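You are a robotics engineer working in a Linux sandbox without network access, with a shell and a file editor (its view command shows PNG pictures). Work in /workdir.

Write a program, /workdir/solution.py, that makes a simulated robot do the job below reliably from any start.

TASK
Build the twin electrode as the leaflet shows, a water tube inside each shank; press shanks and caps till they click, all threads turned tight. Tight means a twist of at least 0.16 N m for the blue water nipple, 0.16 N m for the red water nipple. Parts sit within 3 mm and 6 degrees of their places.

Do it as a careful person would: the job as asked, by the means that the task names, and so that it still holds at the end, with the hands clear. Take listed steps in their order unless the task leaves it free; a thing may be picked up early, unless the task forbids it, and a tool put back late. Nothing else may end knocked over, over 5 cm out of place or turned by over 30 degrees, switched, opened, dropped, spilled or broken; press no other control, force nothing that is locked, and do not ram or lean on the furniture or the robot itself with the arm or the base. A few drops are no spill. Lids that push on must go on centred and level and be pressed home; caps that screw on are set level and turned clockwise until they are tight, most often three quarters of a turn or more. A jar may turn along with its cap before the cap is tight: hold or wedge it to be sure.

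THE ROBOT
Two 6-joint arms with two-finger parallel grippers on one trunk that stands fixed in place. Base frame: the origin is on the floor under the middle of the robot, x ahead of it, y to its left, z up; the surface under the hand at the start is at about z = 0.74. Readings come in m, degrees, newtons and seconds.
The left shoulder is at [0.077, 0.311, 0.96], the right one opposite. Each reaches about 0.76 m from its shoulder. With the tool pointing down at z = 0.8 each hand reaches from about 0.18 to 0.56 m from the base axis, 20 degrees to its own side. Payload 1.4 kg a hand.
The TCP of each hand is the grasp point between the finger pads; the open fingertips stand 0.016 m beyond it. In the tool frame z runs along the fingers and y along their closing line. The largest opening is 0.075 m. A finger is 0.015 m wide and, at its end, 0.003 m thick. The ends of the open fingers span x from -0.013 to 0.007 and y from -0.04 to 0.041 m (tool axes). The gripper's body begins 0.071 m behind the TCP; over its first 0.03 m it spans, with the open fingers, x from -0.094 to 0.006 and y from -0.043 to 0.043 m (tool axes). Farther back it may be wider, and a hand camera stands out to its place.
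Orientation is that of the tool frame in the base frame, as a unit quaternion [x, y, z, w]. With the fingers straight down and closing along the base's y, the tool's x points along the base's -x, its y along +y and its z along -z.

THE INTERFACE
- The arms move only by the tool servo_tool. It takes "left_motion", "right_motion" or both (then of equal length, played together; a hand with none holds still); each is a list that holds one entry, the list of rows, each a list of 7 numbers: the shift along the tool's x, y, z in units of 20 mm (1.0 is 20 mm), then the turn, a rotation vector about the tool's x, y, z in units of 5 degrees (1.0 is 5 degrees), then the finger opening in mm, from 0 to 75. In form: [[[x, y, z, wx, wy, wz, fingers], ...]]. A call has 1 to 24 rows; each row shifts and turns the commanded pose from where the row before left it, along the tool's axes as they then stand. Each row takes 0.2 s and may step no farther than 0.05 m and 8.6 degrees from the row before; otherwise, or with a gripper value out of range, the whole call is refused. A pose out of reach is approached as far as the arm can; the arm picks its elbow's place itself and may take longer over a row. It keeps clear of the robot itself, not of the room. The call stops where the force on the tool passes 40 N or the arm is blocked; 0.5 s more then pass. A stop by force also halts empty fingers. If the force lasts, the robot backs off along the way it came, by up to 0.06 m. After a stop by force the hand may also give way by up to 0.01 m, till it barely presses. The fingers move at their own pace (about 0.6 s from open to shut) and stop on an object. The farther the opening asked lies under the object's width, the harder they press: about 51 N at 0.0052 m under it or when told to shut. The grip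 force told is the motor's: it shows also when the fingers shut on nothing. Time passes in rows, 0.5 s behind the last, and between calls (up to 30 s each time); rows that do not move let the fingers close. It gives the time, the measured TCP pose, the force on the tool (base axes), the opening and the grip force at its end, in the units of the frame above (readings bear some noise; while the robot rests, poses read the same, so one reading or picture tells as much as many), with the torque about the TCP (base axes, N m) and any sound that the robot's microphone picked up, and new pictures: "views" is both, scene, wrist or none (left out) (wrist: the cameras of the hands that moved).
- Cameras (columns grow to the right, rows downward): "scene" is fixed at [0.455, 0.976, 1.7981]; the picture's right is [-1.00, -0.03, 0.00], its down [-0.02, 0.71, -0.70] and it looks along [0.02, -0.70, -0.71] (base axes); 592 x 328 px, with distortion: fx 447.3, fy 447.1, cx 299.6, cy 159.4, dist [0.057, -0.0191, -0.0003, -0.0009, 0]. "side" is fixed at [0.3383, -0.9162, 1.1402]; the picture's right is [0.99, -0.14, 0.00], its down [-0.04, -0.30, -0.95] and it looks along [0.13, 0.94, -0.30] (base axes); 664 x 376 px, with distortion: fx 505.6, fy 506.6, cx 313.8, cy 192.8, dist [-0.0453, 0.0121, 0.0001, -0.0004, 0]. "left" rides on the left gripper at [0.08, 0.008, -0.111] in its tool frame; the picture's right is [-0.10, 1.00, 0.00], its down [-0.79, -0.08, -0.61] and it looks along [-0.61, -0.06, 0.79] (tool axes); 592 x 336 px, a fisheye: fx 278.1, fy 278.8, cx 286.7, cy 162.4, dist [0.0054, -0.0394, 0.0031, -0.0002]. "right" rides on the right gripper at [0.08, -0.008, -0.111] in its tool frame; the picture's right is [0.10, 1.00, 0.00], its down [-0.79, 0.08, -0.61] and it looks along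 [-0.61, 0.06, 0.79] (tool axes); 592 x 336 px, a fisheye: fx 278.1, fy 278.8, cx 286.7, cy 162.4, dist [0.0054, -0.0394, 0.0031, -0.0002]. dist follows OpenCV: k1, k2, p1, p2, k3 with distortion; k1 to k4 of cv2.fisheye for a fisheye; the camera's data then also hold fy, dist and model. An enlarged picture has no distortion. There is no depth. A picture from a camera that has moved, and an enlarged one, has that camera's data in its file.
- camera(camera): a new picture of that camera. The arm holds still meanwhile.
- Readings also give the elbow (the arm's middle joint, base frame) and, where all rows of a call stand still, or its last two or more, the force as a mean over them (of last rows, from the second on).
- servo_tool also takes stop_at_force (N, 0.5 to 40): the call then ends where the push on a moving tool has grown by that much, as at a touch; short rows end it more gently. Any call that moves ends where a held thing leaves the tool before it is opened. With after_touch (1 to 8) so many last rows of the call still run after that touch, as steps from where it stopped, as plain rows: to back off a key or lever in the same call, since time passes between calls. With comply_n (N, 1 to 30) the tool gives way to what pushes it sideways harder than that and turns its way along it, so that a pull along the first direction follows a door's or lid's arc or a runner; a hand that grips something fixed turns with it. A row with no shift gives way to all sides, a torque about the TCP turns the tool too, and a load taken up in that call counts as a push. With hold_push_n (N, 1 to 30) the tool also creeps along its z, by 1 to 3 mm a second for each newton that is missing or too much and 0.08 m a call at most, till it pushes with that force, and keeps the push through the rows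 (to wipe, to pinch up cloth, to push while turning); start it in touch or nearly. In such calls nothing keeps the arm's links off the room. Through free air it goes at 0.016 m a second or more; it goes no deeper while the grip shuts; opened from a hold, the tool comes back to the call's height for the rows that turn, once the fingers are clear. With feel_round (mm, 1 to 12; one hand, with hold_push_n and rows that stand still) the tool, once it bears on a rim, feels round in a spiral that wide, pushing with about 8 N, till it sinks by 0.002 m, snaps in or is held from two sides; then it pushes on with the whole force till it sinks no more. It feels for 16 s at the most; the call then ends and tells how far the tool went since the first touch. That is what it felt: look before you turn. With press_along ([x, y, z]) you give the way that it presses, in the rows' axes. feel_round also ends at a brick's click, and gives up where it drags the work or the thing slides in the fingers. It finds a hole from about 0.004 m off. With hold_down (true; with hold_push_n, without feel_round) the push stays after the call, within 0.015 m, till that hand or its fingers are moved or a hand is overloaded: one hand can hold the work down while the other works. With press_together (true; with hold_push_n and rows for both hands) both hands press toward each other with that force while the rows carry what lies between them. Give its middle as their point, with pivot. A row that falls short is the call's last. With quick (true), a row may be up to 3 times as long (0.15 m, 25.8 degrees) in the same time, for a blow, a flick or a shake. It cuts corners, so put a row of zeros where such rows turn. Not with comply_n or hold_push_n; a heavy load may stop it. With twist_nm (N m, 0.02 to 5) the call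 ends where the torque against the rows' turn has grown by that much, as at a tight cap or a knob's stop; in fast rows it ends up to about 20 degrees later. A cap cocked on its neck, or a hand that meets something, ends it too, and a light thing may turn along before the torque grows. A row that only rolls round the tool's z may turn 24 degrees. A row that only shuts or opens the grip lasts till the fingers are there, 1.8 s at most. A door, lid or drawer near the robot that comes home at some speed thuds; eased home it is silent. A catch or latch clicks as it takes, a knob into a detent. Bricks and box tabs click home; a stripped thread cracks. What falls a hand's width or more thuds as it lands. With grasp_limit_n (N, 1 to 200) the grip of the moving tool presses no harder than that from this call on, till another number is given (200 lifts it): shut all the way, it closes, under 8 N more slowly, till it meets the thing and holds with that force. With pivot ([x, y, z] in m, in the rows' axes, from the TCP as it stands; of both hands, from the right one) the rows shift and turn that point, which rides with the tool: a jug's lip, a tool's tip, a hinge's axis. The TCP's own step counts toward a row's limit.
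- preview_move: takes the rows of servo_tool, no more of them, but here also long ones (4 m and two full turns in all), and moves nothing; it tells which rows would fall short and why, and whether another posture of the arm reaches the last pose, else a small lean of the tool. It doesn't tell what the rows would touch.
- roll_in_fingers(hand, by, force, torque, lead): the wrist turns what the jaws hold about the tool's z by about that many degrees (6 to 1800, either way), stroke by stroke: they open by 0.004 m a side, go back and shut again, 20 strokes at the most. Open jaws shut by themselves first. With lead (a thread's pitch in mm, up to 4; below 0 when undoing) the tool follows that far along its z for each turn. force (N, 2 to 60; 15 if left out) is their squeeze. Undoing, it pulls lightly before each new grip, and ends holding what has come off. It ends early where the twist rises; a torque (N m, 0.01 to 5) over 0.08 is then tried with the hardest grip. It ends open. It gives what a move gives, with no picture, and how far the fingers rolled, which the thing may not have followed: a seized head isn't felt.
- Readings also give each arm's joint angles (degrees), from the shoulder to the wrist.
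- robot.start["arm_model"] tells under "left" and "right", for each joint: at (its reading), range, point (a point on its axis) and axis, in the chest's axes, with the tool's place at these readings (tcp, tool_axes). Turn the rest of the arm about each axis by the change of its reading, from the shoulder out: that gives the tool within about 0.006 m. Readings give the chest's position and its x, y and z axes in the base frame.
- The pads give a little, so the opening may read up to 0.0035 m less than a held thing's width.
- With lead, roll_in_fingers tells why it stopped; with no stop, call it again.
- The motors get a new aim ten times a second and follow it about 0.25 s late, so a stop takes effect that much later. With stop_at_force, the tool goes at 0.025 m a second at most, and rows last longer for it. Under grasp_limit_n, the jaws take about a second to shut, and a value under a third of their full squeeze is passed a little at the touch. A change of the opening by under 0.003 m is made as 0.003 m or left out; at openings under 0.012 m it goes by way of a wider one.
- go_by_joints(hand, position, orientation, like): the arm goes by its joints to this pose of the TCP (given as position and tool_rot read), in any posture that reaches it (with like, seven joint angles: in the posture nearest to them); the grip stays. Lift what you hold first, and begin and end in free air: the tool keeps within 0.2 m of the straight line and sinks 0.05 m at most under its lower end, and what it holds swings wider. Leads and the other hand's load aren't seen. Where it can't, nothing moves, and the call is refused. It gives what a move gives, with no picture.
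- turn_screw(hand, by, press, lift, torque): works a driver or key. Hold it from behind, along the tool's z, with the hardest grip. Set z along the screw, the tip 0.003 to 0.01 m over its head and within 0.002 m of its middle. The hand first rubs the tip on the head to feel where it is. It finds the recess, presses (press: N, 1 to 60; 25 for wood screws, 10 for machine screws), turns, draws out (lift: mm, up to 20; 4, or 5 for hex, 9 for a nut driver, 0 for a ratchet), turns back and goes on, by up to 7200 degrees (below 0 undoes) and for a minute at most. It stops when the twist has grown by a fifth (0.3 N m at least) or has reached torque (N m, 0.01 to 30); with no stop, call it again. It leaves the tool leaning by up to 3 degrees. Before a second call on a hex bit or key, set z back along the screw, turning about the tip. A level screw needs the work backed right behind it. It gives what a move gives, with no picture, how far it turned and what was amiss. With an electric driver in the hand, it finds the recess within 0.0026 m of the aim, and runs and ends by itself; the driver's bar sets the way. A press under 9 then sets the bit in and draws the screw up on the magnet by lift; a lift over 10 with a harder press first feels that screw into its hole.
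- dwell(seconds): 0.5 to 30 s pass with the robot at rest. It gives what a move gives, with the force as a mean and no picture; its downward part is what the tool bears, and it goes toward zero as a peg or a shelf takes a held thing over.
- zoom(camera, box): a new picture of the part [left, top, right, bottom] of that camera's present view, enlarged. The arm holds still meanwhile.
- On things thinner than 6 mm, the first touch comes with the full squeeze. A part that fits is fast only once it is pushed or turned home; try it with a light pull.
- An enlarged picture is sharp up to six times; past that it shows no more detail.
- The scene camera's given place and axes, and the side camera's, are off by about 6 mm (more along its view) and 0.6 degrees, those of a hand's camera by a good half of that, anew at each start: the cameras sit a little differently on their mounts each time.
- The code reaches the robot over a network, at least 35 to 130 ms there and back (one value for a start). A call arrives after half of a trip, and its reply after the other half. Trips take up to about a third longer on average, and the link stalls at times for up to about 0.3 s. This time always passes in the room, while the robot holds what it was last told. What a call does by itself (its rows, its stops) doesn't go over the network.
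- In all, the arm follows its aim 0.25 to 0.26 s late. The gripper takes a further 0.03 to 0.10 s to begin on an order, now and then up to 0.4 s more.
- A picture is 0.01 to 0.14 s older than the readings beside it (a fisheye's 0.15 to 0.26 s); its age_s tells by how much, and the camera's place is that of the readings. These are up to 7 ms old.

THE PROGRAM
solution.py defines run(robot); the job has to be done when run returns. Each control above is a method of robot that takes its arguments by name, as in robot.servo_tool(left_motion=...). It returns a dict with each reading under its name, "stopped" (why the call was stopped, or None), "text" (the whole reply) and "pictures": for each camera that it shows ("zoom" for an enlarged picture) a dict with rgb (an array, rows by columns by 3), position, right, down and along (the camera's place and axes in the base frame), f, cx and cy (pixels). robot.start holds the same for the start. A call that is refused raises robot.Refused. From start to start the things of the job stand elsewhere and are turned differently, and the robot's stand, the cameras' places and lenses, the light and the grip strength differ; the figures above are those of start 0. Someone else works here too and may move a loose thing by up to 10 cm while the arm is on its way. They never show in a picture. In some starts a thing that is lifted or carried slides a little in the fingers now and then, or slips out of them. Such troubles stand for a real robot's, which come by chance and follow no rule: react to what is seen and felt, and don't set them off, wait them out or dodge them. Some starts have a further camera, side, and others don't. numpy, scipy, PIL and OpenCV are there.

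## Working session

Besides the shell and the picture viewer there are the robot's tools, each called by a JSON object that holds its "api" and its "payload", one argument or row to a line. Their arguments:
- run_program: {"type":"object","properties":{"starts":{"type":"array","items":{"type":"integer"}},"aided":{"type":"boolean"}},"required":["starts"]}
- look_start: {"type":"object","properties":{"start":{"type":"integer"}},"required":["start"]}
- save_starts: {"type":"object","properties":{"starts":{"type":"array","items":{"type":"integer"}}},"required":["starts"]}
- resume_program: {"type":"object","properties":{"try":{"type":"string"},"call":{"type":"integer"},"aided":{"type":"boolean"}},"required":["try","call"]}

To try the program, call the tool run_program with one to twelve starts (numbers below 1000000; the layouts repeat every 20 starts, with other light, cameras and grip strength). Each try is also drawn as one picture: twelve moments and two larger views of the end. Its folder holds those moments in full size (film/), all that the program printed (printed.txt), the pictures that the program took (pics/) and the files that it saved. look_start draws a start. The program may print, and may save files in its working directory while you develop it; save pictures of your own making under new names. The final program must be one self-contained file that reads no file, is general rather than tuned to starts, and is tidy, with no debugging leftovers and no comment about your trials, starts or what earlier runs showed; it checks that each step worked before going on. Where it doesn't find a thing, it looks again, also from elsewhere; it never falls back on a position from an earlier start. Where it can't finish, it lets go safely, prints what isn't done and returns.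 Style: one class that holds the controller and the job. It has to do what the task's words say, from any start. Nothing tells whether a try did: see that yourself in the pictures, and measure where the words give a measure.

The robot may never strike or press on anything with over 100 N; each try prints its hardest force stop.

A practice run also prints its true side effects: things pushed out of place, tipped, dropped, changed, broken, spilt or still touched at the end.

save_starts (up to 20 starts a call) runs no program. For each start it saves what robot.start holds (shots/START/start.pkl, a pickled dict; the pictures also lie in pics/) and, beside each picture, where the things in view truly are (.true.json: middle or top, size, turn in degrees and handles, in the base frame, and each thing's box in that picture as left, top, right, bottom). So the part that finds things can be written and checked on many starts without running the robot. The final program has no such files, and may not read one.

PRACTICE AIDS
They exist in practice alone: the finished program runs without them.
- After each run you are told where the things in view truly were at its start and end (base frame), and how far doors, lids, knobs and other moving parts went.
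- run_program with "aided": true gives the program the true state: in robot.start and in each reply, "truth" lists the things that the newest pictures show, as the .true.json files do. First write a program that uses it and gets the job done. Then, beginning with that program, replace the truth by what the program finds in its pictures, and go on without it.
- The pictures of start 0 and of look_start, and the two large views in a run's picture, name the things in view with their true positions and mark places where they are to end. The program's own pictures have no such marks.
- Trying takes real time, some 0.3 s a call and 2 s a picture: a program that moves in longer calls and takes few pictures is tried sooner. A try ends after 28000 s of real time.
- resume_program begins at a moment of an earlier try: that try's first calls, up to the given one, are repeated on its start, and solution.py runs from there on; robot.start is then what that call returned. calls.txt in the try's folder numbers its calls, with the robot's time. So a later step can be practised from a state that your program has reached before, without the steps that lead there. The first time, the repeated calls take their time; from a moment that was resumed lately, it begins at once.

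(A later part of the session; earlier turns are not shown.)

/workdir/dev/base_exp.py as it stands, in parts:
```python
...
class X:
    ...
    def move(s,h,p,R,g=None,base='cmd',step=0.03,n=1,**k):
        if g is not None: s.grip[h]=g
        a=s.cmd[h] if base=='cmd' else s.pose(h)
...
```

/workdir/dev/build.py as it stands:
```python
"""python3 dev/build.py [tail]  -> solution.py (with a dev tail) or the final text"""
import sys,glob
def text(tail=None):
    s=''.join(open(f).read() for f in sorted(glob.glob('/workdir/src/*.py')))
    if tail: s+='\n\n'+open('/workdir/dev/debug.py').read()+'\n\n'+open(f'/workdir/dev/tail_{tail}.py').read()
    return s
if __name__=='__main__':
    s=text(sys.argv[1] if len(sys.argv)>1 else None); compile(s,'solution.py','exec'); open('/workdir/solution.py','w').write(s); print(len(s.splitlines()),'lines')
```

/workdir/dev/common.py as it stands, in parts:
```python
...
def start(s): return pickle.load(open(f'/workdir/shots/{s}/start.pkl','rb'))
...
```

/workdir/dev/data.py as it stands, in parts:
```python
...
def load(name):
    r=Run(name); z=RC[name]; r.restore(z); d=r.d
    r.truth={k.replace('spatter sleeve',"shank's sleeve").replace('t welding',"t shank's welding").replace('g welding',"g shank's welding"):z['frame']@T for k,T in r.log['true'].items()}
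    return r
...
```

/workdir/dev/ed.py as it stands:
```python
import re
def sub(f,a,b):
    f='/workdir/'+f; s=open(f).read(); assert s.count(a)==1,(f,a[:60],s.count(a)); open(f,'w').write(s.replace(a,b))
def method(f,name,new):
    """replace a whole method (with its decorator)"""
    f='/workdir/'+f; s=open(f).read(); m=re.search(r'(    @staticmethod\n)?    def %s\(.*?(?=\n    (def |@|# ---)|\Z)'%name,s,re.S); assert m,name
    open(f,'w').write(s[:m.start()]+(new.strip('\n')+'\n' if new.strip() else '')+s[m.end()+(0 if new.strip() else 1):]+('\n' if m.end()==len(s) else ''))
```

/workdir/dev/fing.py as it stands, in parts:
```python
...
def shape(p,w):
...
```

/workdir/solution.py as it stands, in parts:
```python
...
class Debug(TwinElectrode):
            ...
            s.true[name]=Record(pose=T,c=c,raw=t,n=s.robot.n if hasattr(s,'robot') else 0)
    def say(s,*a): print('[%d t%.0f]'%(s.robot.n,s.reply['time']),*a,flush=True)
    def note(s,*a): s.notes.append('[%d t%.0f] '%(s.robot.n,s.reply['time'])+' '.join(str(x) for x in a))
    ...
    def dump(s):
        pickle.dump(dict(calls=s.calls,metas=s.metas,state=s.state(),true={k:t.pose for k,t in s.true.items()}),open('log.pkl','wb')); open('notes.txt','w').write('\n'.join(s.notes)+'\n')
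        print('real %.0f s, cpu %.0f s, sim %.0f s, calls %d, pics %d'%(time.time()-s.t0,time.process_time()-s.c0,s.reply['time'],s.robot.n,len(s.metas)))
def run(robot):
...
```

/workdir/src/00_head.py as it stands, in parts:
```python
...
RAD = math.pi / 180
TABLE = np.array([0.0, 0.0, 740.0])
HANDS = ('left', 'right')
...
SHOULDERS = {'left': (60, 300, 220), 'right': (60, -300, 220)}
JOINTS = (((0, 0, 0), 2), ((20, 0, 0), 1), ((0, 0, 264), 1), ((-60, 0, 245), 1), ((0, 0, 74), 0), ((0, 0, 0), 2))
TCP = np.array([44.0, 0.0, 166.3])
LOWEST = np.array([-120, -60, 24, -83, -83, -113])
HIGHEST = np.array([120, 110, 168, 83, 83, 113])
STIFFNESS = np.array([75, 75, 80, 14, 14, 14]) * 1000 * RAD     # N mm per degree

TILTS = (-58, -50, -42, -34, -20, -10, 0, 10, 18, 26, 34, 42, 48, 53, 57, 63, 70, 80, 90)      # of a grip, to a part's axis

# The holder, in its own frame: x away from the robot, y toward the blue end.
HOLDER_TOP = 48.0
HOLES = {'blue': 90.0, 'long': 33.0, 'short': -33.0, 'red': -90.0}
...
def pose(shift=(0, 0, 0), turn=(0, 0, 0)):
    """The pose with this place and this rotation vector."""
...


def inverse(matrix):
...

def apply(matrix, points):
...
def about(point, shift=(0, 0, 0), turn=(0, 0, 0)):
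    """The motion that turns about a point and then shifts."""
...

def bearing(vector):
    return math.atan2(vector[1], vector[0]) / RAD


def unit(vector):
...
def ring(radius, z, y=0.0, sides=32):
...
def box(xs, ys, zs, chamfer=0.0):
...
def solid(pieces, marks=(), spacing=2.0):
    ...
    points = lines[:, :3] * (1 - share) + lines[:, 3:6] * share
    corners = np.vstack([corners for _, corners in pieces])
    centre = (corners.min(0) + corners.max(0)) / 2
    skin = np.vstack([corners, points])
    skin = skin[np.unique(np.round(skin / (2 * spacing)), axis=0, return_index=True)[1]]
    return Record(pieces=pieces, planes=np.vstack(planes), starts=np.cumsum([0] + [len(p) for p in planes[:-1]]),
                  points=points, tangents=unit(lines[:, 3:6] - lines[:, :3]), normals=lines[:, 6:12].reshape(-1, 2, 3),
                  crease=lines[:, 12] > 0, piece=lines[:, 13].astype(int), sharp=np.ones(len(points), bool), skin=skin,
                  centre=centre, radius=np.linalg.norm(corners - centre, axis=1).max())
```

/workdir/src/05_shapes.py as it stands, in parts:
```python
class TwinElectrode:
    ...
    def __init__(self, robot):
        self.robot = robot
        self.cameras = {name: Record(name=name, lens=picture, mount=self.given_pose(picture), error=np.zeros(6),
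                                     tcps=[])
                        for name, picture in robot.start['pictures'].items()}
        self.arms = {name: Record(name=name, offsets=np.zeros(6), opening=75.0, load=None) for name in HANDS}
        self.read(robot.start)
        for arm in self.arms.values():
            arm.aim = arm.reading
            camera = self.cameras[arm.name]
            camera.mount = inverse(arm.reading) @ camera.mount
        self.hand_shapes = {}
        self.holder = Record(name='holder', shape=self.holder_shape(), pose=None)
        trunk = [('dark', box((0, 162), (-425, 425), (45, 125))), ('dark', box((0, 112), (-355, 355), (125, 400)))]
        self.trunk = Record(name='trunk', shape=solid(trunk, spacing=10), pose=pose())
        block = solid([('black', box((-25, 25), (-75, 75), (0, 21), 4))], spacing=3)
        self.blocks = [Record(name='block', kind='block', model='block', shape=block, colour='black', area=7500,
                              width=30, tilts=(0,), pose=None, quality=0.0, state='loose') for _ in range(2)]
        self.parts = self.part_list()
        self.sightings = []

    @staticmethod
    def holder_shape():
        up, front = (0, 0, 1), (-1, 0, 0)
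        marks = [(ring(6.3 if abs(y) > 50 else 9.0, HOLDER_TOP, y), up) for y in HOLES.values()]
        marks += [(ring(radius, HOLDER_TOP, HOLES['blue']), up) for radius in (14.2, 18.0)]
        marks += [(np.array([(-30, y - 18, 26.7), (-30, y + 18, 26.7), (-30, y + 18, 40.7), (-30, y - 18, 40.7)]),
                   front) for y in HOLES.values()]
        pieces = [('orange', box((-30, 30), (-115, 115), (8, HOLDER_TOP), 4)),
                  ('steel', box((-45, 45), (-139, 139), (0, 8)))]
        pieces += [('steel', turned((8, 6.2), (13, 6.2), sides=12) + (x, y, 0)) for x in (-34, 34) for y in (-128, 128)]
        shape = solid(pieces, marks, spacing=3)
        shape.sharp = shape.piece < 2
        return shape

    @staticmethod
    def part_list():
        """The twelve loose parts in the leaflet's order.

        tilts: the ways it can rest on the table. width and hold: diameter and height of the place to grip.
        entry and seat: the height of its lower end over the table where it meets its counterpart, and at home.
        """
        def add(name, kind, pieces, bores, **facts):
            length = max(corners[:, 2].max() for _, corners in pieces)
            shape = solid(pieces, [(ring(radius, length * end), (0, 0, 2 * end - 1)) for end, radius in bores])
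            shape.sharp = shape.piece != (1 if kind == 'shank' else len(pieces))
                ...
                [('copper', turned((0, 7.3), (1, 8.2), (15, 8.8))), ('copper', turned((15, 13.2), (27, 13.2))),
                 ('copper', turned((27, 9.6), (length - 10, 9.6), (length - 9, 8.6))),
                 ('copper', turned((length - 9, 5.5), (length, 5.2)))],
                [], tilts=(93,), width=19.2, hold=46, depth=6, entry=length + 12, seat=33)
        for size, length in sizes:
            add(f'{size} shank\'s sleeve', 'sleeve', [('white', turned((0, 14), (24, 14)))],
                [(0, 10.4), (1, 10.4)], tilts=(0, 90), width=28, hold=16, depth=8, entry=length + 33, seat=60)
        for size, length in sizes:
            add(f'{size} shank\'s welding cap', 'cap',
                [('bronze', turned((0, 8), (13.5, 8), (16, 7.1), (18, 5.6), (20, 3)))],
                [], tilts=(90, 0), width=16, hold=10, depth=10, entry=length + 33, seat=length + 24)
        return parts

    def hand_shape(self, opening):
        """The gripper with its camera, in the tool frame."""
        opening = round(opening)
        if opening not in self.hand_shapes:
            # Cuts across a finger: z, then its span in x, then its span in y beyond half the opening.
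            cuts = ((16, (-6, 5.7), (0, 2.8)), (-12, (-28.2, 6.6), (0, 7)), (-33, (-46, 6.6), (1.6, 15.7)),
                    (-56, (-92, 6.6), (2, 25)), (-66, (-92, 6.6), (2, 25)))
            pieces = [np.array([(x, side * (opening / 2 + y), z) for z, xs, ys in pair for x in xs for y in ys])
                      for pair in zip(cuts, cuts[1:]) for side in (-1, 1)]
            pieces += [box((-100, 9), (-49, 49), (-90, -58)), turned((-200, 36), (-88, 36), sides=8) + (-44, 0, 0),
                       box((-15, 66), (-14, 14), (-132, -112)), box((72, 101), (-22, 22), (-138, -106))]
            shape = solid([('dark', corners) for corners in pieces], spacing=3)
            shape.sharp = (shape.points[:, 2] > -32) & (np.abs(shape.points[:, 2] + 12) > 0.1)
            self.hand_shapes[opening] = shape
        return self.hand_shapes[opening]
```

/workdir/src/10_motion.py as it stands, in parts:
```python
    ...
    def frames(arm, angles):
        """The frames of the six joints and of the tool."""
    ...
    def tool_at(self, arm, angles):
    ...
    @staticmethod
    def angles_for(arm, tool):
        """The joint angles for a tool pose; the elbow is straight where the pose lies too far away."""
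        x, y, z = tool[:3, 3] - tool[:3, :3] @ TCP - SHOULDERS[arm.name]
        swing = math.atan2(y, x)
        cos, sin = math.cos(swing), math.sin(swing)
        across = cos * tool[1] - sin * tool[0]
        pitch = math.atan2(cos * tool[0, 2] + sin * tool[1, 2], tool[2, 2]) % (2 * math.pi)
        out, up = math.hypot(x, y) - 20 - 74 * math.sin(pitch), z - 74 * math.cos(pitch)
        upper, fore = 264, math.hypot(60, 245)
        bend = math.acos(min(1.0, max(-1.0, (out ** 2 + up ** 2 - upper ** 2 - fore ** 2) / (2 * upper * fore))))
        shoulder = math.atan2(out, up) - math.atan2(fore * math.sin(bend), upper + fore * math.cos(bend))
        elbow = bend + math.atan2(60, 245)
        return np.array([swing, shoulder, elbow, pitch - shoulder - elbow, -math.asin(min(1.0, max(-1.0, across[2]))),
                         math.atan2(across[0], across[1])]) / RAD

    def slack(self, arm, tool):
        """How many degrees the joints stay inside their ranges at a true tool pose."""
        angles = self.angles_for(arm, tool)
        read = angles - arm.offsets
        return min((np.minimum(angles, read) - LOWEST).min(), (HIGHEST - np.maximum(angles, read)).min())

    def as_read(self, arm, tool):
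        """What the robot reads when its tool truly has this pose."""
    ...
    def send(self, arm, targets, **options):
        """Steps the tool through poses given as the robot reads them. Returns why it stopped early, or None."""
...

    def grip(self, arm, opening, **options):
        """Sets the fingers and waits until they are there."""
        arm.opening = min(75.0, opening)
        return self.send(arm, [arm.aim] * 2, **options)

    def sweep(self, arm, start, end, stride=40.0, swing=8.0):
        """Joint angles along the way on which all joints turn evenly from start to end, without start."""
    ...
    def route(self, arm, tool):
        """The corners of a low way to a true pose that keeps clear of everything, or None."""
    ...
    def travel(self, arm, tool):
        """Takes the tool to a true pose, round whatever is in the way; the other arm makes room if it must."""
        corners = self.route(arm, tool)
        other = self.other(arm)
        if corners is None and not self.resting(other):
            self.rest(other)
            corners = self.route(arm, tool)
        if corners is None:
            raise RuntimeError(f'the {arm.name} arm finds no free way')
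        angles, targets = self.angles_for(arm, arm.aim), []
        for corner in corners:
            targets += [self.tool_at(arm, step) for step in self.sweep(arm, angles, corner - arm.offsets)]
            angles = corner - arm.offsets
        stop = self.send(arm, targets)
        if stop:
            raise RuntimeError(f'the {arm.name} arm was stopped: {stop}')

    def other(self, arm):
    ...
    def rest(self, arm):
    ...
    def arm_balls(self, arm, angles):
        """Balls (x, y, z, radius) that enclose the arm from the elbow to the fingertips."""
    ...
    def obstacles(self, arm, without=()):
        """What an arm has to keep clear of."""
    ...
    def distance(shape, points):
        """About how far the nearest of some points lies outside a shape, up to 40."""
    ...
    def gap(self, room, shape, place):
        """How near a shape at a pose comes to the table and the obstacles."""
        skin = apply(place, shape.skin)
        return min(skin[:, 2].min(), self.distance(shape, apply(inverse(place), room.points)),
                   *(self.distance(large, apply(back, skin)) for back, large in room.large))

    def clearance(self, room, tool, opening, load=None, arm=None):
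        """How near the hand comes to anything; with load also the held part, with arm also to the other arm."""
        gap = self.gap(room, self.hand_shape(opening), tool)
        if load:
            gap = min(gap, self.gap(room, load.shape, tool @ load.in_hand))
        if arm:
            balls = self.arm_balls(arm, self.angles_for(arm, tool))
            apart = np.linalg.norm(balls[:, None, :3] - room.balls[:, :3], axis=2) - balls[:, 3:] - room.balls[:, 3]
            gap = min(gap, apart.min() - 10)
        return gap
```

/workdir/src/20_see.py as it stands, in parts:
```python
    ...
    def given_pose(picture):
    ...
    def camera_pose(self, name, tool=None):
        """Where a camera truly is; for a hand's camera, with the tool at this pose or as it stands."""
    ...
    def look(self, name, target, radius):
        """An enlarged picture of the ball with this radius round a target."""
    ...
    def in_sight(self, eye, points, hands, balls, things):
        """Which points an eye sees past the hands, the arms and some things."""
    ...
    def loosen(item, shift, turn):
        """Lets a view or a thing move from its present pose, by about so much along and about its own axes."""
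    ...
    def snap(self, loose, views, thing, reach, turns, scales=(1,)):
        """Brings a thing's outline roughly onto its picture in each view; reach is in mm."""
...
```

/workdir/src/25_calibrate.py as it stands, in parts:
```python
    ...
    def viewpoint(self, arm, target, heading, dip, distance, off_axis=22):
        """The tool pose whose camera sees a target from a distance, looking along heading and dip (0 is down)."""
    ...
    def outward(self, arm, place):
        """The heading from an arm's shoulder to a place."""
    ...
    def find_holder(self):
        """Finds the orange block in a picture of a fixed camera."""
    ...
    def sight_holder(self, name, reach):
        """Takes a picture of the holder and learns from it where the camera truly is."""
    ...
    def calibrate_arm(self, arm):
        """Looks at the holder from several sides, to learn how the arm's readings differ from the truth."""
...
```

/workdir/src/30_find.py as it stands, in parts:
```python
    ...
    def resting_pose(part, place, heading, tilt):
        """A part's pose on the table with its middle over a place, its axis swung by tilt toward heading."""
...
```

View /workdir/dev/t.png

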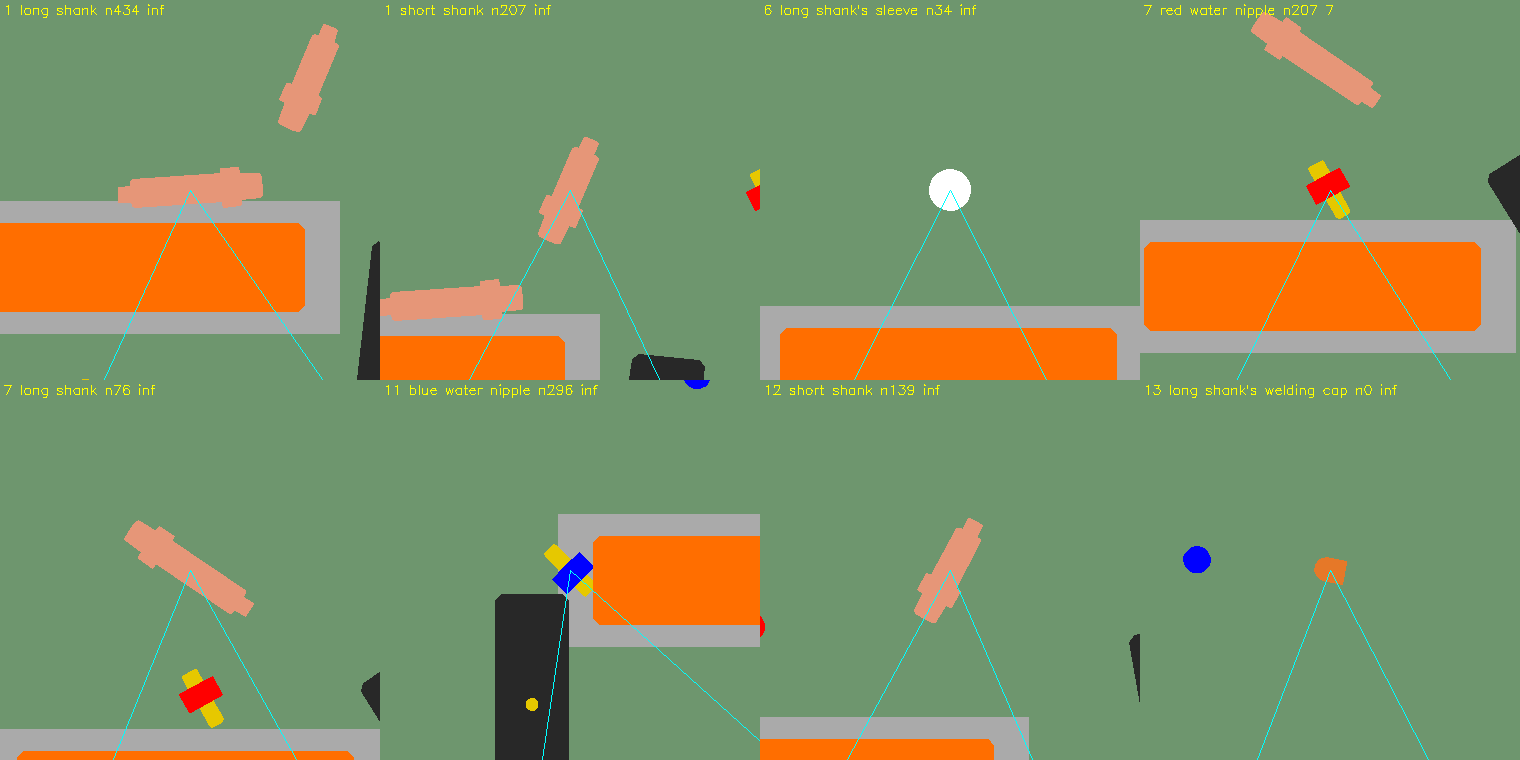

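```bash
cd /workdir && python3 - <<'E'
import sys; sys.path.insert(0,'/workdir/dev')
from ed import *
method('src/10_motion.py','angles_for','''
    @staticmethod
    def angles_for(arm, tool):
        """The joint angles for one or many tool poses; the elbow is straight where a pose lies too far away."""
        x, y, z = (tool[..., :3, 3] - tool[..., :3, :3] @ TCP - SHOULDERS[arm.name]).T
        swing = np.arctan2(y, x)
        cos, sin = np.cos(swing), np.sin(swing)
        across = cos * tool[..., 1, :].T - sin * tool[..., 0, :].T
        pitch = np.arctan2(cos * tool[..., 0, 2] + sin * tool[..., 1, 2], tool[..., 2, 2]) % (2 * np.pi)
        out, up = np.hypot(x, y) - 20 - 74 * np.sin(pitch), z - 74 * np.cos(pitch)
        upper, fore = 264, math.hypot(60, 245)
        bend = np.arccos(np.clip((out ** 2 + up ** 2 - upper ** 2 - fore ** 2) / (2 * upper * fore), -1, 1))
        shoulder = np.arctan2(out, up) - np.arctan2(fore * np.sin(bend), upper + fore * np.cos(bend))
        elbow = bend + math.atan2(60, 245)
        return np.array([swing, shoulder, elbow, pitch - shoulder - elbow, -np.arcsin(np.clip(across[2], -1, 1)),
                         np.arctan2(across[0], across[1])]).T / RAD
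''')
method('src/10_motion.py','slack','''
    def slack(self, arm, tool):
        """How many degrees the joints stay inside their ranges at one or many true tool poses."""
        angles = self.angles_for(arm, tool)
        read = angles - arm.offsets
        return np.minimum(np.minimum(angles, read) - LOWEST, HIGHEST - np.maximum(angles, read)).min(axis=-1)
''')
sub('src/05_shapes.py',"box((72, 101), (-22, 22), (-138, -106))","box((74, 99), (-20, 20), (-134, -108))")
sub('src/05_shapes.py',"""            self.hand_shapes[opening] = shape""","""            shape.spare = np.clip(shape.skin[:, 2], 0, 6)
            self.hand_shapes[opening] = shape""")
sub('src/00_head.py',"centre=centre, radius=","spare=0.0, centre=centre, radius=")
sub('src/10_motion.py',"return min(skin[:, 2].min(), self.distance(shape, apply(inverse(place), room.points)),","return min((skin[:, 2] + shape.spare).min(), self.distance(shape, apply(inverse(place), room.points)),")
sub('src/00_head.py','''def bearing(vector):''','''def euler(axes, *angles):
    """The rotations about some moving axes for all combinations of their angles, as poses."""
    turns = Rotation.from_euler(axes, list(itertools.product(*angles)), degrees=True).as_matrix()
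    poses = np.tile(np.eye(4), (len(turns), 1, 1))
    poses[:, :3, :3] = turns
    return poses


def bearing(vector):''')
E
cat > src/40_plan.py <<'E'

    # ------------------------------------------------------------------ choosing grips

    def upright(self, part, height):
        """A part's pose over its hole, with its lower end at a height."""
        return self.holder.pose @ pose((0, HOLES[part.hole], height))

    def strain(self, arm, *tools):
        """A cost that rises as the joints near their ends at any of some poses, or of some arrays of poses."""
        slack = np.min([self.slack(arm, tool) for tool in tools], axis=0)
        return np.where(slack > 2, 20 / (np.abs(slack) + 1), np.inf)

    def crowding(self, room, tool, opening):
        """A cost that rises as the open hand, coming along its axis to a pose, nears an obstacle."""
        gap = self.clearance(room, tool, opening)
        if gap > 1:
            gap = min(gap + 2, *(self.clearance(room, tool @ pose((0, 0, -back)), opening) for back in (15, 35)))
        return 8 / gap if gap > 1 else math.inf

    def holds_from(self, arm, part, tools, costs, tilts):
        """The holds within reach among tool poses whose TCP is on a part's axis, drawn back to clear the table."""
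        rise = tools[:, 2]
        lowest = rise[:, 3] + 16 * rise[:, 2] - 6 * np.abs(rise[:, 0]) - (part.width / 2 + 5) * np.abs(rise[:, 1])
        depths = np.maximum(part.depth, (1.2 - lowest) / np.maximum(-rise[:, 2], 0.1))
        tools = tools.copy()
        tools[:, :3, 3] -= depths[:, None] * tools[:, :3, 2]
        costs = (costs + 0.3 * (depths - part.depth) + 5 * np.abs(rise[:, 1])
                 + self.strain(arm, tools, tools @ pose((0, 0, -35)), pose((0, 0, 15)) @ tools))
        usable = (costs < np.inf) & (depths < 15.5) & (rise[:, 2] < -0.5)
        return [Record(arm=arm, tool=tools[k], cost=costs[k], tilt=tilts[k]) for k in np.flatnonzero(usable)]

    def square_holds(self, arm, part, place):
        """The holds that shut squarely on a part at a pose."""
        tilts = np.tile(TILTS, 24)
        tools = place @ pose((0, 0, part.hold)) @ euler('ZY', range(0, 360, 15), 180 - np.array(TILTS))
        return self.holds_from(arm, part, tools, ((tilts - 18) / 50) ** 2, tilts)

    def rough_holds(self, arm, part):
        """The holds that are good enough to shift a part; the fingers may turn it as they shut."""
        axis, holds = part.pose[:3, 2], []
        turns = euler('ZYZ', bearing(axis) + np.arange(0, 360, 12), 180 - np.r_[-24, -12, 0, 10, 18:55:3],
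                      (0, -15, 15, -30, 30, -45, 45, -65, 65, -90, 90))
        skews = np.arcsin(np.minimum(1, np.abs(turns[:, :3, 1] @ axis))) / RAD
        most = 25 if abs(axis[2]) > 0.9 else 60 if part.length > 60 else 90
        for height in (part.hold, part.length - 16, 10) if part.kind == 'shank' else (part.hold,):
            costs = np.where(skews <= most, np.minimum(skews / 15, 4), np.inf) + 1.5 * (height != part.hold)
            holds += self.holds_from(arm, part, pose(apply(part.pose, (0, 0, height))) @ turns, costs, skews)
        return holds

    def best_hold(self, part, place, holds):
        """The cheapest of some holds once the surroundings are counted in, with the opening that suits them."""
        rooms = {name: self.obstacles(arm, [part]) for name, arm in self.arms.items()}
        best = Record(total=math.inf)
        for hold in sorted(holds, key=lambda hold: hold.cost):
            if hold.cost + 2.5 > best.total:
                break
            if self.clearance(rooms[hold.arm.name], hold.tool, part.width + 6) < 1:
                continue
            skin = apply(inverse(hold.tool) @ place, part.shape.skin)
            for opening in np.minimum(part.width + np.array([6, 11, 18, 30, 45]), 75):
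                play = min(self.distance(self.hand_shape(opening), skin + (0, 0, back)) for back in (0, 10))
                if play > 2:
                    total = hold.cost + 12 / min(play, 9) + self.crowding(rooms[hold.arm.name], hold.tool, opening)
                    if total < best.total:
                        best, hold.total, hold.opening = hold, total, opening
                    if total == math.inf or play > 8:
                        break
        return best

    def setting(self, arm, part, in_hand):
        """The best way to set in a part that is held like this: its cost and the part's turn about its axis."""
        room, turns = self.obstacles(arm, [part]), np.arange(0, 360, 10)
        heights = (part.entry + 15, (part.seat + part.entry) / 2, part.seat)[:2 if part.kind == 'nipple' else 3]
        tools = np.array([self.upright(part, height) @ euler('ZY', turns, [0]) @ inverse(in_hand) for height in heights])
        costs, best = self.strain(arm, *tools, tools[-1] @ pose((0, 0, -35))), (math.inf, 0)
        for k in np.argsort(costs):
            if costs[k] + 0.5 < best[0]:
                crowding = max(self.crowding(room, tool, part.width + 10) for tool in tools[:, k])
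                best = min(best, (costs[k] + crowding, turns[k]))
        return best

    def useful_holds(self, part, place, known):
        """The holds of a part at a pose with which it can also be set in; known keeps the costs of setting in."""
        holds = [hold for arm in self.arms.values() for hold in self.square_holds(arm, part, place)]
        for hold in holds:
            key = hold.arm.name, hold.tilt
            if key not in known:
                known[key] = self.setting(hold.arm, part, inverse(hold.tool) @ place)[0]
            hold.cost += known[key]
        return [hold for hold in holds if hold.cost < math.inf]

    def free_spots(self, part):
        """Places before the holder where a part can lie in any direction, each with a cost."""
        room = self.obstacles(self.arms['left'], [part])
        spots = apply(self.holder.pose, list(itertools.product(range(-240, -79, 32), range(-360, 361, 40), [0])))
        gaps = [np.linalg.norm(spot[:2] - room.points[:, :2], axis=1).min() - part.length / 2 for spot in spots]
        return [(spot, 20 / (gap - 15)) for spot, gap in zip(spots, gaps) if gap > 20 and spot[0] > 220]

    def better_place(self, part, hold, known):
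        """The tool pose at which to lay down a held part so that it can then be taken and set in, or None."""
        arm, middle = hold.arm, apply(part.pose, part.shape.centre) * (1, 1, 0)
        across = np.cross(hold.tool[:3, 1], (0, 0, 1))
        heading = bearing(across * (1 if across @ part.pose[:3, 2] > 0 else -1))
        tilt = 0 if part.pose[2, 2] > 0.9 else max(part.tilts[0], 90)
        options = []
        for (spot, cost), turn in itertools.product(self.free_spots(part), range(-180, 180, 30)):
            tool = about(middle, spot - middle, (0, 0, turn)) @ hold.tool
            cost += np.linalg.norm(spot - middle) / 250 + self.strain(arm, tool, tool @ pose((0, 0, -35)))
            if cost < math.inf:
                place = self.resting_pose(part, spot, heading + turn, tilt)
                onward = min((option.cost for option in self.useful_holds(part, place, known)), default=20)
                options.append((cost + onward, tool, place))
        room, best, found = self.obstacles(arm, [part]), math.inf, None
        for cost, tool, place in sorted(options, key=lambda option: option[0])[:150]:
            cost += self.crowding(room, tool, hold.opening + 6) if cost + 3 < best else math.inf
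            if cost + 2 < best:
                onward = self.best_hold(part, place, self.useful_holds(part, place, known))
                cost += min(onward.total - onward.cost, 10) if onward.total < math.inf else 10
                best, found = (cost, tool) if cost < best else (best, found)
        return found

    def plan(self, part):
        """How to take a part: a hold, whose stage says where to lay it down first if it can't go straight in."""
        known = {}
        hold = self.best_hold(part, part.pose, self.useful_holds(part, part.pose, known))
        hold.stage = None
        if hold.total > 14:
            holds = [hold for arm in self.arms.values() for hold in self.rough_holds(arm, part)]
            rough = self.best_hold(part, part.pose, holds)
            if rough.total < hold.total - 4:
                rough.stage = self.better_place(part, rough, known)
                hold = hold if rough.stage is None else rough
        return hold
E
cd dev; export OMP_NUM_THREADS=1 OPENBLAS_NUM_THREADS=1; python3 -c "
import pickle; H=pickle.load(open('holders.pkl','rb')); print({k:(v[0]*1000).round().tolist() for k,v in H.items()})"; time python3 lay.py
```

```text
{0: [532.0, 1.0], 1: [505.0, 93.0], 2: [380.0, 441.0], 3: [523.0, 157.0], 4: [532.0, 88.0], 5: [527.0, -110.0], 6: [512.0, -13.0], 7: [530.0, 73.0], 8: [529.0, 147.0], 9: [529.0, 45.0], 10: [536.0, 30.0], 11: [525.0, 96.0], 12: [521.0, 28.0], 13: [521.0, -103.0], 14: [532.0, -74.0], 15: [529.0, 33.0], 16: [532.0, -5.0], 17: [519.0, 146.0], 18: [516.0, 13.0], 19: [526.0, 78.0]}
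 0 l63:6 r-50:6 l34:4 r34:4 l34:3 r42:3 l-50:7 r-50:11 l34:4 r34:4 l63:9 r-42:7  7s
 1 l-42:6 r-42:6 l34:4 r34:5 l26:3 l34:3 NONE(r574)<NONE(r574)> Sr36:8 l34:4 r42:4 Sl24:5 r-50:10  22s
 2 l-50:6 l70:13 l0:5 l18:4 l18:3 l26:3 Sl6:7 Sl0:3 l18:4 l18:4 l63:6 l-50:7  12s
 3 r70:10 l63:5 l18:4 l34:4 l34:3 r48:4 Sl0:3 r63:5 l26:4 r53:5 Sl0:3 r90:11  11s
 4 Sl0:3 r-42:6 l34:5 r34:4 l26:3 r42:4 l80:13 r57:6 l34:4 l34:4 Sl36:7 l70:7  12s
 5 l63:7 Sr23:6 l34:4 r34:4 l42:3 r34:3 r70:12 Sr0:3 r34:4 r26:4 l-50:10 Sr24:6  15s
 6 Sl0:2 r-42:6 l42:5 r26:4 l34:3 r34:3 l80:8 Sr0:3 Sl12:5 r34:4 l70:6 r-50:8  14s
 7 l53:5 Sl35:6 l26:4 r34:5 l34:3 r42:3 Sl0:9 r80:9 l34:4 l34:4 l-42:8 Sr12:5  14s
 8 Sl24:4 r70:6 l34:4 l34:4 l34:3 r48:4 Sl12:6 l-50:11 l26:4 r48:4 l70:6 l-42:7  10s
 9 r63:6 r-50:7 l34:4 r34:4 l34:3 r42:3 l70:7 r-58:9 l34:4 l34:4 l90:13 r90:10  6s
10 l53:5 Sr1:4 l26:5 r34:4 l34:3 r42:3 l63:5 l-42:7 l34:4 l34:4 Sl12:5 r70:6  13s
11 NONE(r482)<NONE(r482)> r70:9 l48:5 l34:4 l26:3 r42:4 l70:6 r80:13 l26:4 l42:4 l80:7 r63:6  12s
12 l-42:6 l57:5 l42:4 l42:5 l34:3 r42:3 l70:6 Sr10:12 l34:4 r42:4 l70:7 r53:6  11s
13 l42:5 r-42:6 l53:6 r34:4 l42:3 r26:3 l57:5 Sr0:3 r34:4 r26:4 NONE(r715)<NONE(r715)> r70:10  11s
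14 Sl0:2 r-42:6 l34:4 r26:4 l34:3 r34:3 l57:5 r-42:12 r34:4 r34:4 l-42:8 r80:6  10s
15 Sl0:2 r-58:8 l42:4 r34:4 l34:3 r34:4 Sl0:4 Sr0:5 l48:4 l34:4 l80:9 l57:6  14s
16 Sr0:2 r-42:6 l34:4 r26:4 l34:3 r34:3 l-58:7 Sr1:7 l42:4 r34:4 l-50:8 r57:6  13s
17 l70:6 Sr12:5 l18:5 l34:5 l34:3 r48:4 Sl0:3 r63:5 l26:4 l53:5 l80:9 r90:8  12s
18 Sl12:5 l63:7 l34:4 r34:4 l34:3 r34:3 l-58:7 Sr0:3 l34:4 r34:4 Sl0:3 r-42:8  16s
19 Sl0:2 l-50:7 l34:4 r42:4 l34:3 r42:3 l70:11 r80:10 l26:4 l34:4 l90:10 Sr0:3  14s
real	2m8.694s
user	4m10.555s
sys	0m0.615s
```

```bash
cd /workdir && sed -i 's/pose((0, 0, -35))/pose((0, 0, -APPROACH))/g; s/for back in (15, 35)))/for back in (18, APPROACH)))/' src/40_plan.py && python3 - <<'E'
import sys; sys.path.insert(0,'/workdir/dev')
from ed import *
sub('src/00_head.py',"""# The holder, in its own frame""","""APPROACH = 40.0         # the straight way along the fingers, to a part and away from it

# The holder, in its own frame""")
sub('src/00_head.py',"""to a part's axis

APPROACH""","""to a part's axis
APPROACH""")
method('src/10_motion.py','settle','''
    def settle(self, arm, tool, tolerance=0.5, tries=5):
        """Moves to a true pose nearby. A fading shake frees the joints from friction; what they miss is added."""
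        goal, shake = self.angles_for(arm, tool), np.array([0.6, 1, -1, 1, 1, 1])
        for _ in range(tries):
            aim = goal - arm.offsets + arm.sag
            way = self.between(arm.aim, self.tool_at(arm, aim), 6)[:-1]
            way += [self.tool_at(arm, aim + shake * size) for size in (0.5, -0.45, 0.4, -0.3, 0.2, -0.1, 0, 0)]
            self.move(arm, way)
            miss = arm.pose[:3, 3] - tool[:3, 3]
            if np.linalg.norm(miss * (1, 1, 0.5)) < tolerance:
                break
            arm.sag = arm.sag + 0.7 * (goal - arm.angles)
''')
method('src/10_motion.py','glide','''
    def glide(self, arm, tool, stride=10.0, **options):
        """Moves the tool straight to a true pose."""
        aim = self.tool_at(arm, self.angles_for(arm, tool) - arm.offsets + arm.sag)
        self.move(arm, self.between(arm.aim, aim, stride), **options)
''')
method('src/10_motion.py','as_read','')
method('src/10_motion.py','grip','''
    def grip(self, arm, opening, **options):
        """Sets the fingers and waits until they are there."""
        arm.opening = min(75.0, opening)
        self.move(arm, [arm.aim] * 2, **options)
''')
sub('src/10_motion.py','''    @staticmethod
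    def between(''','''    def move(self, arm, targets, **options):
        """Like send, for a way that must not end early."""
        stop = self.send(arm, targets, **options)
        if stop:
            raise RuntimeError(f'the {arm.name} arm was stopped: {stop}')

    @staticmethod
    def between(''')
sub('src/10_motion.py','''        stop = self.send(arm, targets)
        if stop:
            raise RuntimeError(f'the {arm.name} arm was stopped: {stop}')
''','''        arm.sag = np.zeros(6)
        self.move(arm, targets)
''')
sub('src/10_motion.py','''        corners = self.route(arm, tool)
        other = self.other(arm)
''','''        other = self.other(arm)
        corners = self.route(arm, tool) if self.apart(arm, tool, self.arm_balls(other, other.angles)) > 10 else None
''')
sub('src/10_motion.py','''        if arm:
            balls = self.arm_balls(arm, self.angles_for(arm, tool))
            apart = np.linalg.norm(balls[:, None, :3] - room.balls[:, :3], axis=2) - balls[:, 3:] - room.balls[:, 3]
            gap = min(gap, apart.min() - 10)
        return gap
''','''        return min(gap, self.apart(arm, tool, room.balls)) if arm else gap

    def apart(self, arm, tool, others):
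        """How near an arm with its tool at a pose comes to the balls of the other arm."""
        balls = self.arm_balls(arm, self.angles_for(arm, tool))
        return (np.linalg.norm(balls[:, None, :3] - others[:, :3], axis=2) - balls[:, 3:] - others[:, 3]).min() - 10
''')
sub('src/05_shapes.py',"offsets=np.zeros(6), opening=75.0, load=None) for name in HANDS}","offsets=np.zeros(6), sag=np.zeros(6), opening=75.0, load=None)\n                     for name in HANDS}")
E
cat > src/50_handle.py <<'E'

    # ------------------------------------------------------------------ taking and laying down

    def last_look(self, arm, part):
        """Fits a part once more from just before it. Returns whether it still lies there."""
        view = self.look(arm.name, apply(part.pose, part.shape.centre), part.shape.radius + 22)
        up = np.abs(part.pose[2, :3])
        loose = [self.loosen(part, 4 - 3.5 * up, (0.5 + 4.5 * up) * (1, 1, 0.01))]
        self.snap(loose, [view], part, 7, (-6, -3, 0, 3, 6))
        return self.refine(loose, [view], [part])[0, 0] > 0.4

    def take(self, part, hold):
        """Grips a part and lifts it clear."""
        arm, before = hold.arm, part.pose
        arm.opening = hold.opening
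        self.travel(arm, hold.tool @ pose((0, 0, -APPROACH)))
        self.grip(arm, hold.opening)
        if not self.last_look(arm, part):
            raise RuntimeError(f'the {part.name} is not where it was seen')
        grip_point = (0, 0, apply(inverse(before), hold.tool[:3, 3])[2])
        tool = pose(apply(part.pose, grip_point) - apply(before, grip_point)) @ hold.tool
        self.settle(arm, tool @ pose((0, 0, -14)), 1.2, 3)
        self.glide(arm, tool, 4)
        self.close_on(arm, part, 30)
        self.glide(arm, pose((0, 0, 26 if part.kind == 'tube' else 15)) @ arm.pose, 5)

    def close_on(self, arm, part, force):
        """Shuts the fingers on a part and reckons how it then lies in the hand."""
        self.grip(arm, 0, grasp_limit_n=force)
        if arm.width < part.width - 5:
            raise RuntimeError(f'the fingers missed the {part.name}')
        held = inverse(arm.pose) @ part.pose
        square = np.cross(held[:3, 2], unit(held[:3, 2] * (1, 0, 1))) / RAD
        point = apply(held, (0, 0, -held[:3, 3] @ held[:3, 2]))
        part.in_hand = about(point, (0, -point[1], 0), square) @ held
        arm.load = part

    def let_go(self, arm, play=10):
        """Opens the fingers a little and draws them back."""
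        part, arm.load = arm.load, None
        self.grip(arm, max(arm.width, part.width if part else 0) + play)
        self.glide(arm, arm.pose @ pose((0, 0, -APPROACH)), 8)

    def lay_down(self, arm, tool):
        """Puts the held part back on the table, with the tool at the pose for that."""
        self.travel(arm, pose((0, 0, 20)) @ tool)
        self.settle(arm, pose((0, 0, 6)) @ tool, 1.5, 2)
        self.glide(arm, pose((0, 0, -2)) @ tool, 2)
        self.let_go(arm, 14)

    # ------------------------------------------------------------------ setting in

    def base_of(self, part):
        """The mounted part that a part goes onto, or None if it goes into the holder."""
        kind = {'dust cap': 'nipple', 'shank': 'tube', 'sleeve': 'shank', 'cap': 'shank'}.get(part.kind)
        return next((other for other in self.parts if other.kind == kind and other.hole == part.hole), None)

    def watch(self, arm, target):
        """Takes an arm to where its camera sees a target past the other hand, and from another side than that one."""
        other, room, options = self.other(arm), self.obstacles(arm), []
        hands = [Record(shape=self.hand_shape(other.width), pose=other.pose)]
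        first = unit(target - self.camera_pose(other.name)[:3, 3])
        points = np.vstack([ring(15, z, sides=8) for z in (-14, -6, 2, 10)]) + target
        for turn, dip, distance in itertools.product(range(-75, 76, 15), (50, 62, 73), (220, 270, 330, 400, 480, 570)):
            tool = self.viewpoint(arm, target, self.outward(arm, target) + turn, dip, distance, 20)
            cost = self.strain(arm, tool)
            if cost < math.inf:
                eye = self.camera_pose(arm.name, tool)[:3, 3]
                seen = self.in_sight(eye, points, hands, room.balls[:6], self.things()).mean()
                options.append((cost + distance / 120 + 6 * (unit(target - eye) @ first) ** 2 - 10 * seen, tool))
        for _, tool in sorted(options, key=lambda option: option[0]):
            if self.clearance(room, tool, 75, arm=arm) > 28:
                arm.opening = 75.0
                self.travel(arm, tool)
                self.grip(arm, 75)
                return [arm.name]
        return [name for name in self.cameras if name not in HANDS]

    def measure(self, part, cameras, reach):
        """Fits a part, what it goes onto and the holder to pictures from several sides. Returns how well it fits."""
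        base = self.base_of(part)
        target = apply(part.pose, (0, 0, min(part.length, 40) / 4))
        views = [self.look(name, target, 55) for name in cameras]
        things = [self.holder, part] + ([base] if base else [])
        loose = [self.loosen(view, 1.5, 0.3) for view in views]
        loose += [self.loosen(part, 3, (5, 5, 0.01))] + [self.loosen(thing, 0.5, (1, 1, 0.01)) for thing in things[2:]]
        self.snap(loose, views, part, reach, (-5, 0, 5))
        return self.refine(loose, views, things, (14, 10, 6, 4, 3, 2))

    def pushing(self, arm, tool, point, force):
        """The aim at which the soft joints leave the tool at a true pose and push on a point with a force."""
        angles = self.angles_for(arm, tool)
        torques = [np.cross(frame[:3, axis], point - frame[:3, 3]) @ force
                   for frame, (_, axis) in zip(self.frames(arm, angles), JOINTS)]
        return self.tool_at(arm, angles - arm.offsets + arm.sag + torques / STIFFNESS)
E
cat > dev/debug.py <<'E'
import pickle, time, traceback, os
np.set_printoptions(precision=1, suppress=True, linewidth=200)
def r1(x,n=1): return np.round(np.asarray(x,float),n).tolist()
def extra(rep): return [l for l in rep['text'].split('\n') if not l.startswith(('left_','right_','chest','time','left joints','right joints'))]
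class Spy:
    def __init__(s,robot,dbg): s._r=robot; s._d=dbg; s.start=robot.start; s.Refused=robot.Refused; s.n=0
    def __getattr__(s,name):
        f=getattr(s._r,name)
        def call(**k):
            r=f(**k); s.n+=1; d=s._d
            if r.get('truth'): d.take_truth(r['truth'])
            d.calls.append((s.n,name,k,{a:b for a,b in r.items() if a not in('pictures','truth')}))
            if name!='zoom' and extra(r): d.note('  <',' | '.join(extra(r))[:200])
            return r
        return call
class Debug(TwinElectrode):
    def __init__(s,robot,saved=None):
        s.calls=[]; s.metas=[]; s.true={}; s.notes=[]; s.t0=time.time(); s.c0=time.process_time(); s.marks={}
        if saved:
            s.robot=Spy(robot,s); z=pickle.load(open(f'/workdir/runs/{saved[0]}/mark_{saved[1]}.pkl','rb')); s.robot.n=z.pop('n'); s.__dict__.update(z); s.hand_shapes={}
            s.holder.shape=s.holder_shape(); return
        super().__init__(Spy(robot,s))
        s.take_truth(robot.start.get('truth',[]))
    def mark(s,label):
        for c in s.cameras.values(): c.lens={**c.lens,'rgb':np.zeros((*c.lens['rgb'].shape[:2],0))}
        z={k:v for k,v in s.__dict__.items() if k not in('robot','calls','metas','notes','t0','c0','marks','hand_shapes')}; z['n']=s.robot.n
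        s.reply={k:v for k,v in s.reply.items() if k!='pictures'}; z['reply']=s.reply
        pickle.dump(z,open(f'mark_{s.robot.n}.pkl','wb')); s.note('MARK',label)
    def take_truth(s,things):
        if isinstance(things,dict): things=things.get('things',[])
        for t in things:
            c=np.array(t['centre'])*1000-TABLE; L=t['size'][2]*1000
            T=pose(c,(0,0,t['yaw']))@pose(turn=(0,t.get('tilt',0),0))@pose((0,0,-L/2)); name=t['name']
            if name in('spatter sleeve','welding cap'):
                name="shank's "+name.replace('spatter ',''); ks=[k for k in s.true if k.endswith(name)]; d=[np.linalg.norm(s.true[k].c-c) for k in ks]
                if len(ks)<2 and (not ks or d[0]>20): name=('long ','short ')[len(ks)]+name
                else:
                    held=[a.load.name for a in s.arms.values() if a.load and a.load.name in ks] if hasattr(s,'arms') else []
                    name=ks[int(np.argmin(d))] if min(d)<20 or not held else held[0]
            s.true[name]=Record(pose=T,c=c,raw=t,n=s.robot.n if hasattr(s,'robot') else 0)
    def say(s,*a): print('[%d t%.0f]'%(s.robot.n,s.reply['time']),*a,flush=True); s.note(*a)
    def note(s,*a): s.notes.append('[%d t%.0f] '%(s.robot.n,s.reply['time'])+' '.join(str(x) for x in a))
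    def view_of(s,name,picture):
        v=super().view_of(name,picture); v.n=s.robot.n
        v.meta=dict(n=v.n,camera=name,f=v.f,centre=v.centre,pose=v.pose,angles=v.angles,given=s.given_pose(picture),tag=getattr(s,'tag',''),
            hands=[(s.arms[h].width,k.pose) for h,k in zip(HANDS,v.hands)],balls=v.balls,holder=s.holder.pose,
            parts={p.name:(p.state,p.pose) for p in s.parts},blocks=[b.pose for b in s.blocks],true={k:(t.pose,t.n) for k,t in s.true.items()})
        s.metas.append(v.meta); return v
    def refine(s,loose,views,things,*a,**k):
        r=super().refine(loose,views,things,*a,**k)
        for v in views:
            if hasattr(v,'meta'): v.meta['fit']=(v.pose,{t.name:t.pose for t in things if hasattr(t,'name')})
        return r
    def frame(s):
        """truth -> robot frame, from the holder"""
        return getattr(s,'truth_frame',np.eye(4))
    def use_truth(s):
        ks=[k for k in s.true if k.endswith('block')]
        for b,k in zip(s.blocks,ks): b.pose=s.frame()@pose(s.true[k].c*(1,1,0),(0,0,s.true[k].raw['yaw']))
        for p in s.parts:
            if p.name in s.true and p.state=='loose': p.pose=s.frame()@s.true[p.name].pose
    def where(s,p,T=None):
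        """a part's place over its hole"""
        T=inverse(s.upright(p,0))@(p.pose if T is None else T); return '%s lean %s'%(r1(T[:3,3]),r1(T[:2,2]/RAD))
    def truly(s,p):
        t=s.true[p.name]; return 'true[%d] '%t.n+s.where(p,s.frame()@t.pose)
    def state(s):
        return dict(holder=s.holder.pose,offsets={h:a.offsets for h,a in s.arms.items()},errors={n:c.error for n,c in s.cameras.items()},mounts={n:c.mount for n,c in s.cameras.items()},
                    sightings=s.sightings,parts={p.name:(p.state,p.pose) for p in s.parts},blocks=[b.pose for b in s.blocks])
    def dump(s):
        pickle.dump(dict(calls=s.calls,metas=s.metas,state=s.state(),true={k:t.pose for k,t in s.true.items()}),open('log.pkl','wb')); open('notes.txt','w').write('\n'.join(s.notes)+'\n')
        print('real %.0f s, cpu %.0f s, sim %.0f s, calls %d, pics %d'%(time.time()-s.t0,time.process_time()-s.c0,s.reply['time'],s.robot.n,len(s.metas)))
SAVED=None
def run(robot):
    d=Test(robot,SAVED)
    try: d.main()
    except Exception: print(traceback.format_exc()[-700:]); d.note(traceback.format_exc())
    d.dump()
E
cat > dev/tail_x.py <<'E'
class Test(Debug):
    def main(s):
        for a in s.arms.values(): s.rest(a)
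        s.find_holder(); s.sight_holder('scene',10); s.use_truth()
        for a in s.arms.values(): s.calibrate_arm(a)
        s.truth_frame=s.holder.pose@pose((-530,0,0)); s.use_truth(); s.mark('calibrated')
        p=s.parts[0]; h=s.plan(p); a=h.arm; s.note('plan',a.name,h.tilt,h.opening); T=p.pose
        s.take(p,h); s.note('taken',r1(p.guess[:3,3]),r1(p.moved),'width',a.width,'in hand',r1(p.in_hand[:3,3]),r1(p.in_hand[:3,2],2))
        turn=s.setting(a,p,p.in_hand)[1]; goal=lambda z:s.upright(p,z)@pose(turn=(0,0,turn))@inverse(p.in_hand)
        s.travel(a,goal(p.entry+18)); s.grip(a,0)
        cams=[a.name]+s.watch(s.other(a),p.pose[:3,3]-(0,0,10)); s.mark('hover')
        def meas(reach):
            w=s.where(p); sh=s.measure(p,cams,reach); p.in_hand=inverse(a.pose)@p.pose; s.note('was',w,'is',s.where(p),r1(sh,2),s.truly(p),'F',r1(a.force))
        meas(7)
        for z in (8,3.5):
            s.settle(a,goal(p.entry+z)); meas(2)
        s.settle(a,goal(p.entry+3)); s.mark('low')
        s.glide(a,goal(p.entry-7),1.5); s.grip(a,0); meas(2)
E
python3 dev/build.py x
```

```text
1287 lines
```

{"api": "run_program", "payload": {
  "starts": [0],
  "aided": true
}}

```text
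start 0: the program ran to its end; ended at 63 s after 46 calls; force stops 0; side effects: none; picture: runs/011_start0/film.png
truly, at the start (base frame, m): long water tube middle [0.417, 0.211, 0.791], turned -100.0 degrees; spatter sleeve middle [0.367, 0.345, 0.752], turned -39.0 degrees; short water tube middle [0.601, -0.274, 0.779], turned -83.0 degrees; spatter sleeve middle [0.44, -0.18, 0.752], turned -46.0 degrees; long shank middle [0.651, 0.148, 0.752], turned 164.0 degrees; welding cap middle [0.633, 0.402, 0.748], turned 121.0 degrees; blue water nipple middle [0.567, 0.334, 0.753], turned -104.0 degrees; blue dust cap middle [0.498, 0.275, 0.75], turned -81.0 degrees; short shank middle [0.517, -0.164, 0.752], turned 148.0 degrees; welding cap middle [0.556, -0.353, 0.748], turned -149.0 degrees; red water nipple middle [0.669, -0.158, 0.753], turned -173.0 degrees; red dust cap middle [0.346, -0.24, 0.75], turned -51.0 degrees; long shank block middle [0.417, 0.211, 0.75], turned -100.0 degrees
truly, at the end (base frame, m): long water tube middle [0.417, 0.211, 0.791], turned -100.0 degrees; spatter sleeve middle [0.367, 0.345, 0.752], turned -39.0 degrees; short water tube middle [0.601, -0.274, 0.779], turned -83.0 degrees; spatter sleeve middle [0.44, -0.18, 0.752], turned -46.0 degrees; long shank middle [0.651, 0.148, 0.752], turned 164.0 degrees; welding cap middle [0.633, 0.402, 0.748], turned 121.0 degrees; blue water nipple middle [0.567, 0.334, 0.753], turned -104.0 degrees; blue dust cap middle [0.498, 0.275, 0.75], turned -81.0 degrees; short shank middle [0.517, -0.164, 0.752], turned 148.0 degrees; welding cap middle [0.556, -0.353, 0.748], turned -149.0 degrees; red water nipple middle [0.669, -0.158, 0.753], turned -173.0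 degrees; red dust cap middle [0.346, -0.24, 0.75], turned -51.0 degrees; long shank block middle [0.417, 0.211, 0.75], turned -100.0 degrees; leaflet middle [0.844, 0.047, 0.873], turned -87.0 degrees; short shank block middle [0.601, -0.274, 0.75], turned -83.0 degrees
Traceback (most recent call last):
  File "solution.py", line 1265, in run
    try: d.main()
         ~~~~~~^^
  File "solution.py", line 1277, in main
    s.take(p,h); s.note('taken',r1(p.guess[:3,3]),r1(p.moved),'width',a.width,'in hand',r1(p.in_hand[:3,3]),r1(p.in_hand[:3,2],2))
    ~~~~~~^^^^^
  File "solution.py", line 1108, in take
    raise RuntimeError(f'the {part.name} is not where it was seen')
RuntimeError: the blue water nipple is not where it was seen

real 53 s, cpu 11 s, sim 63 s, calls 46, pics 16
```

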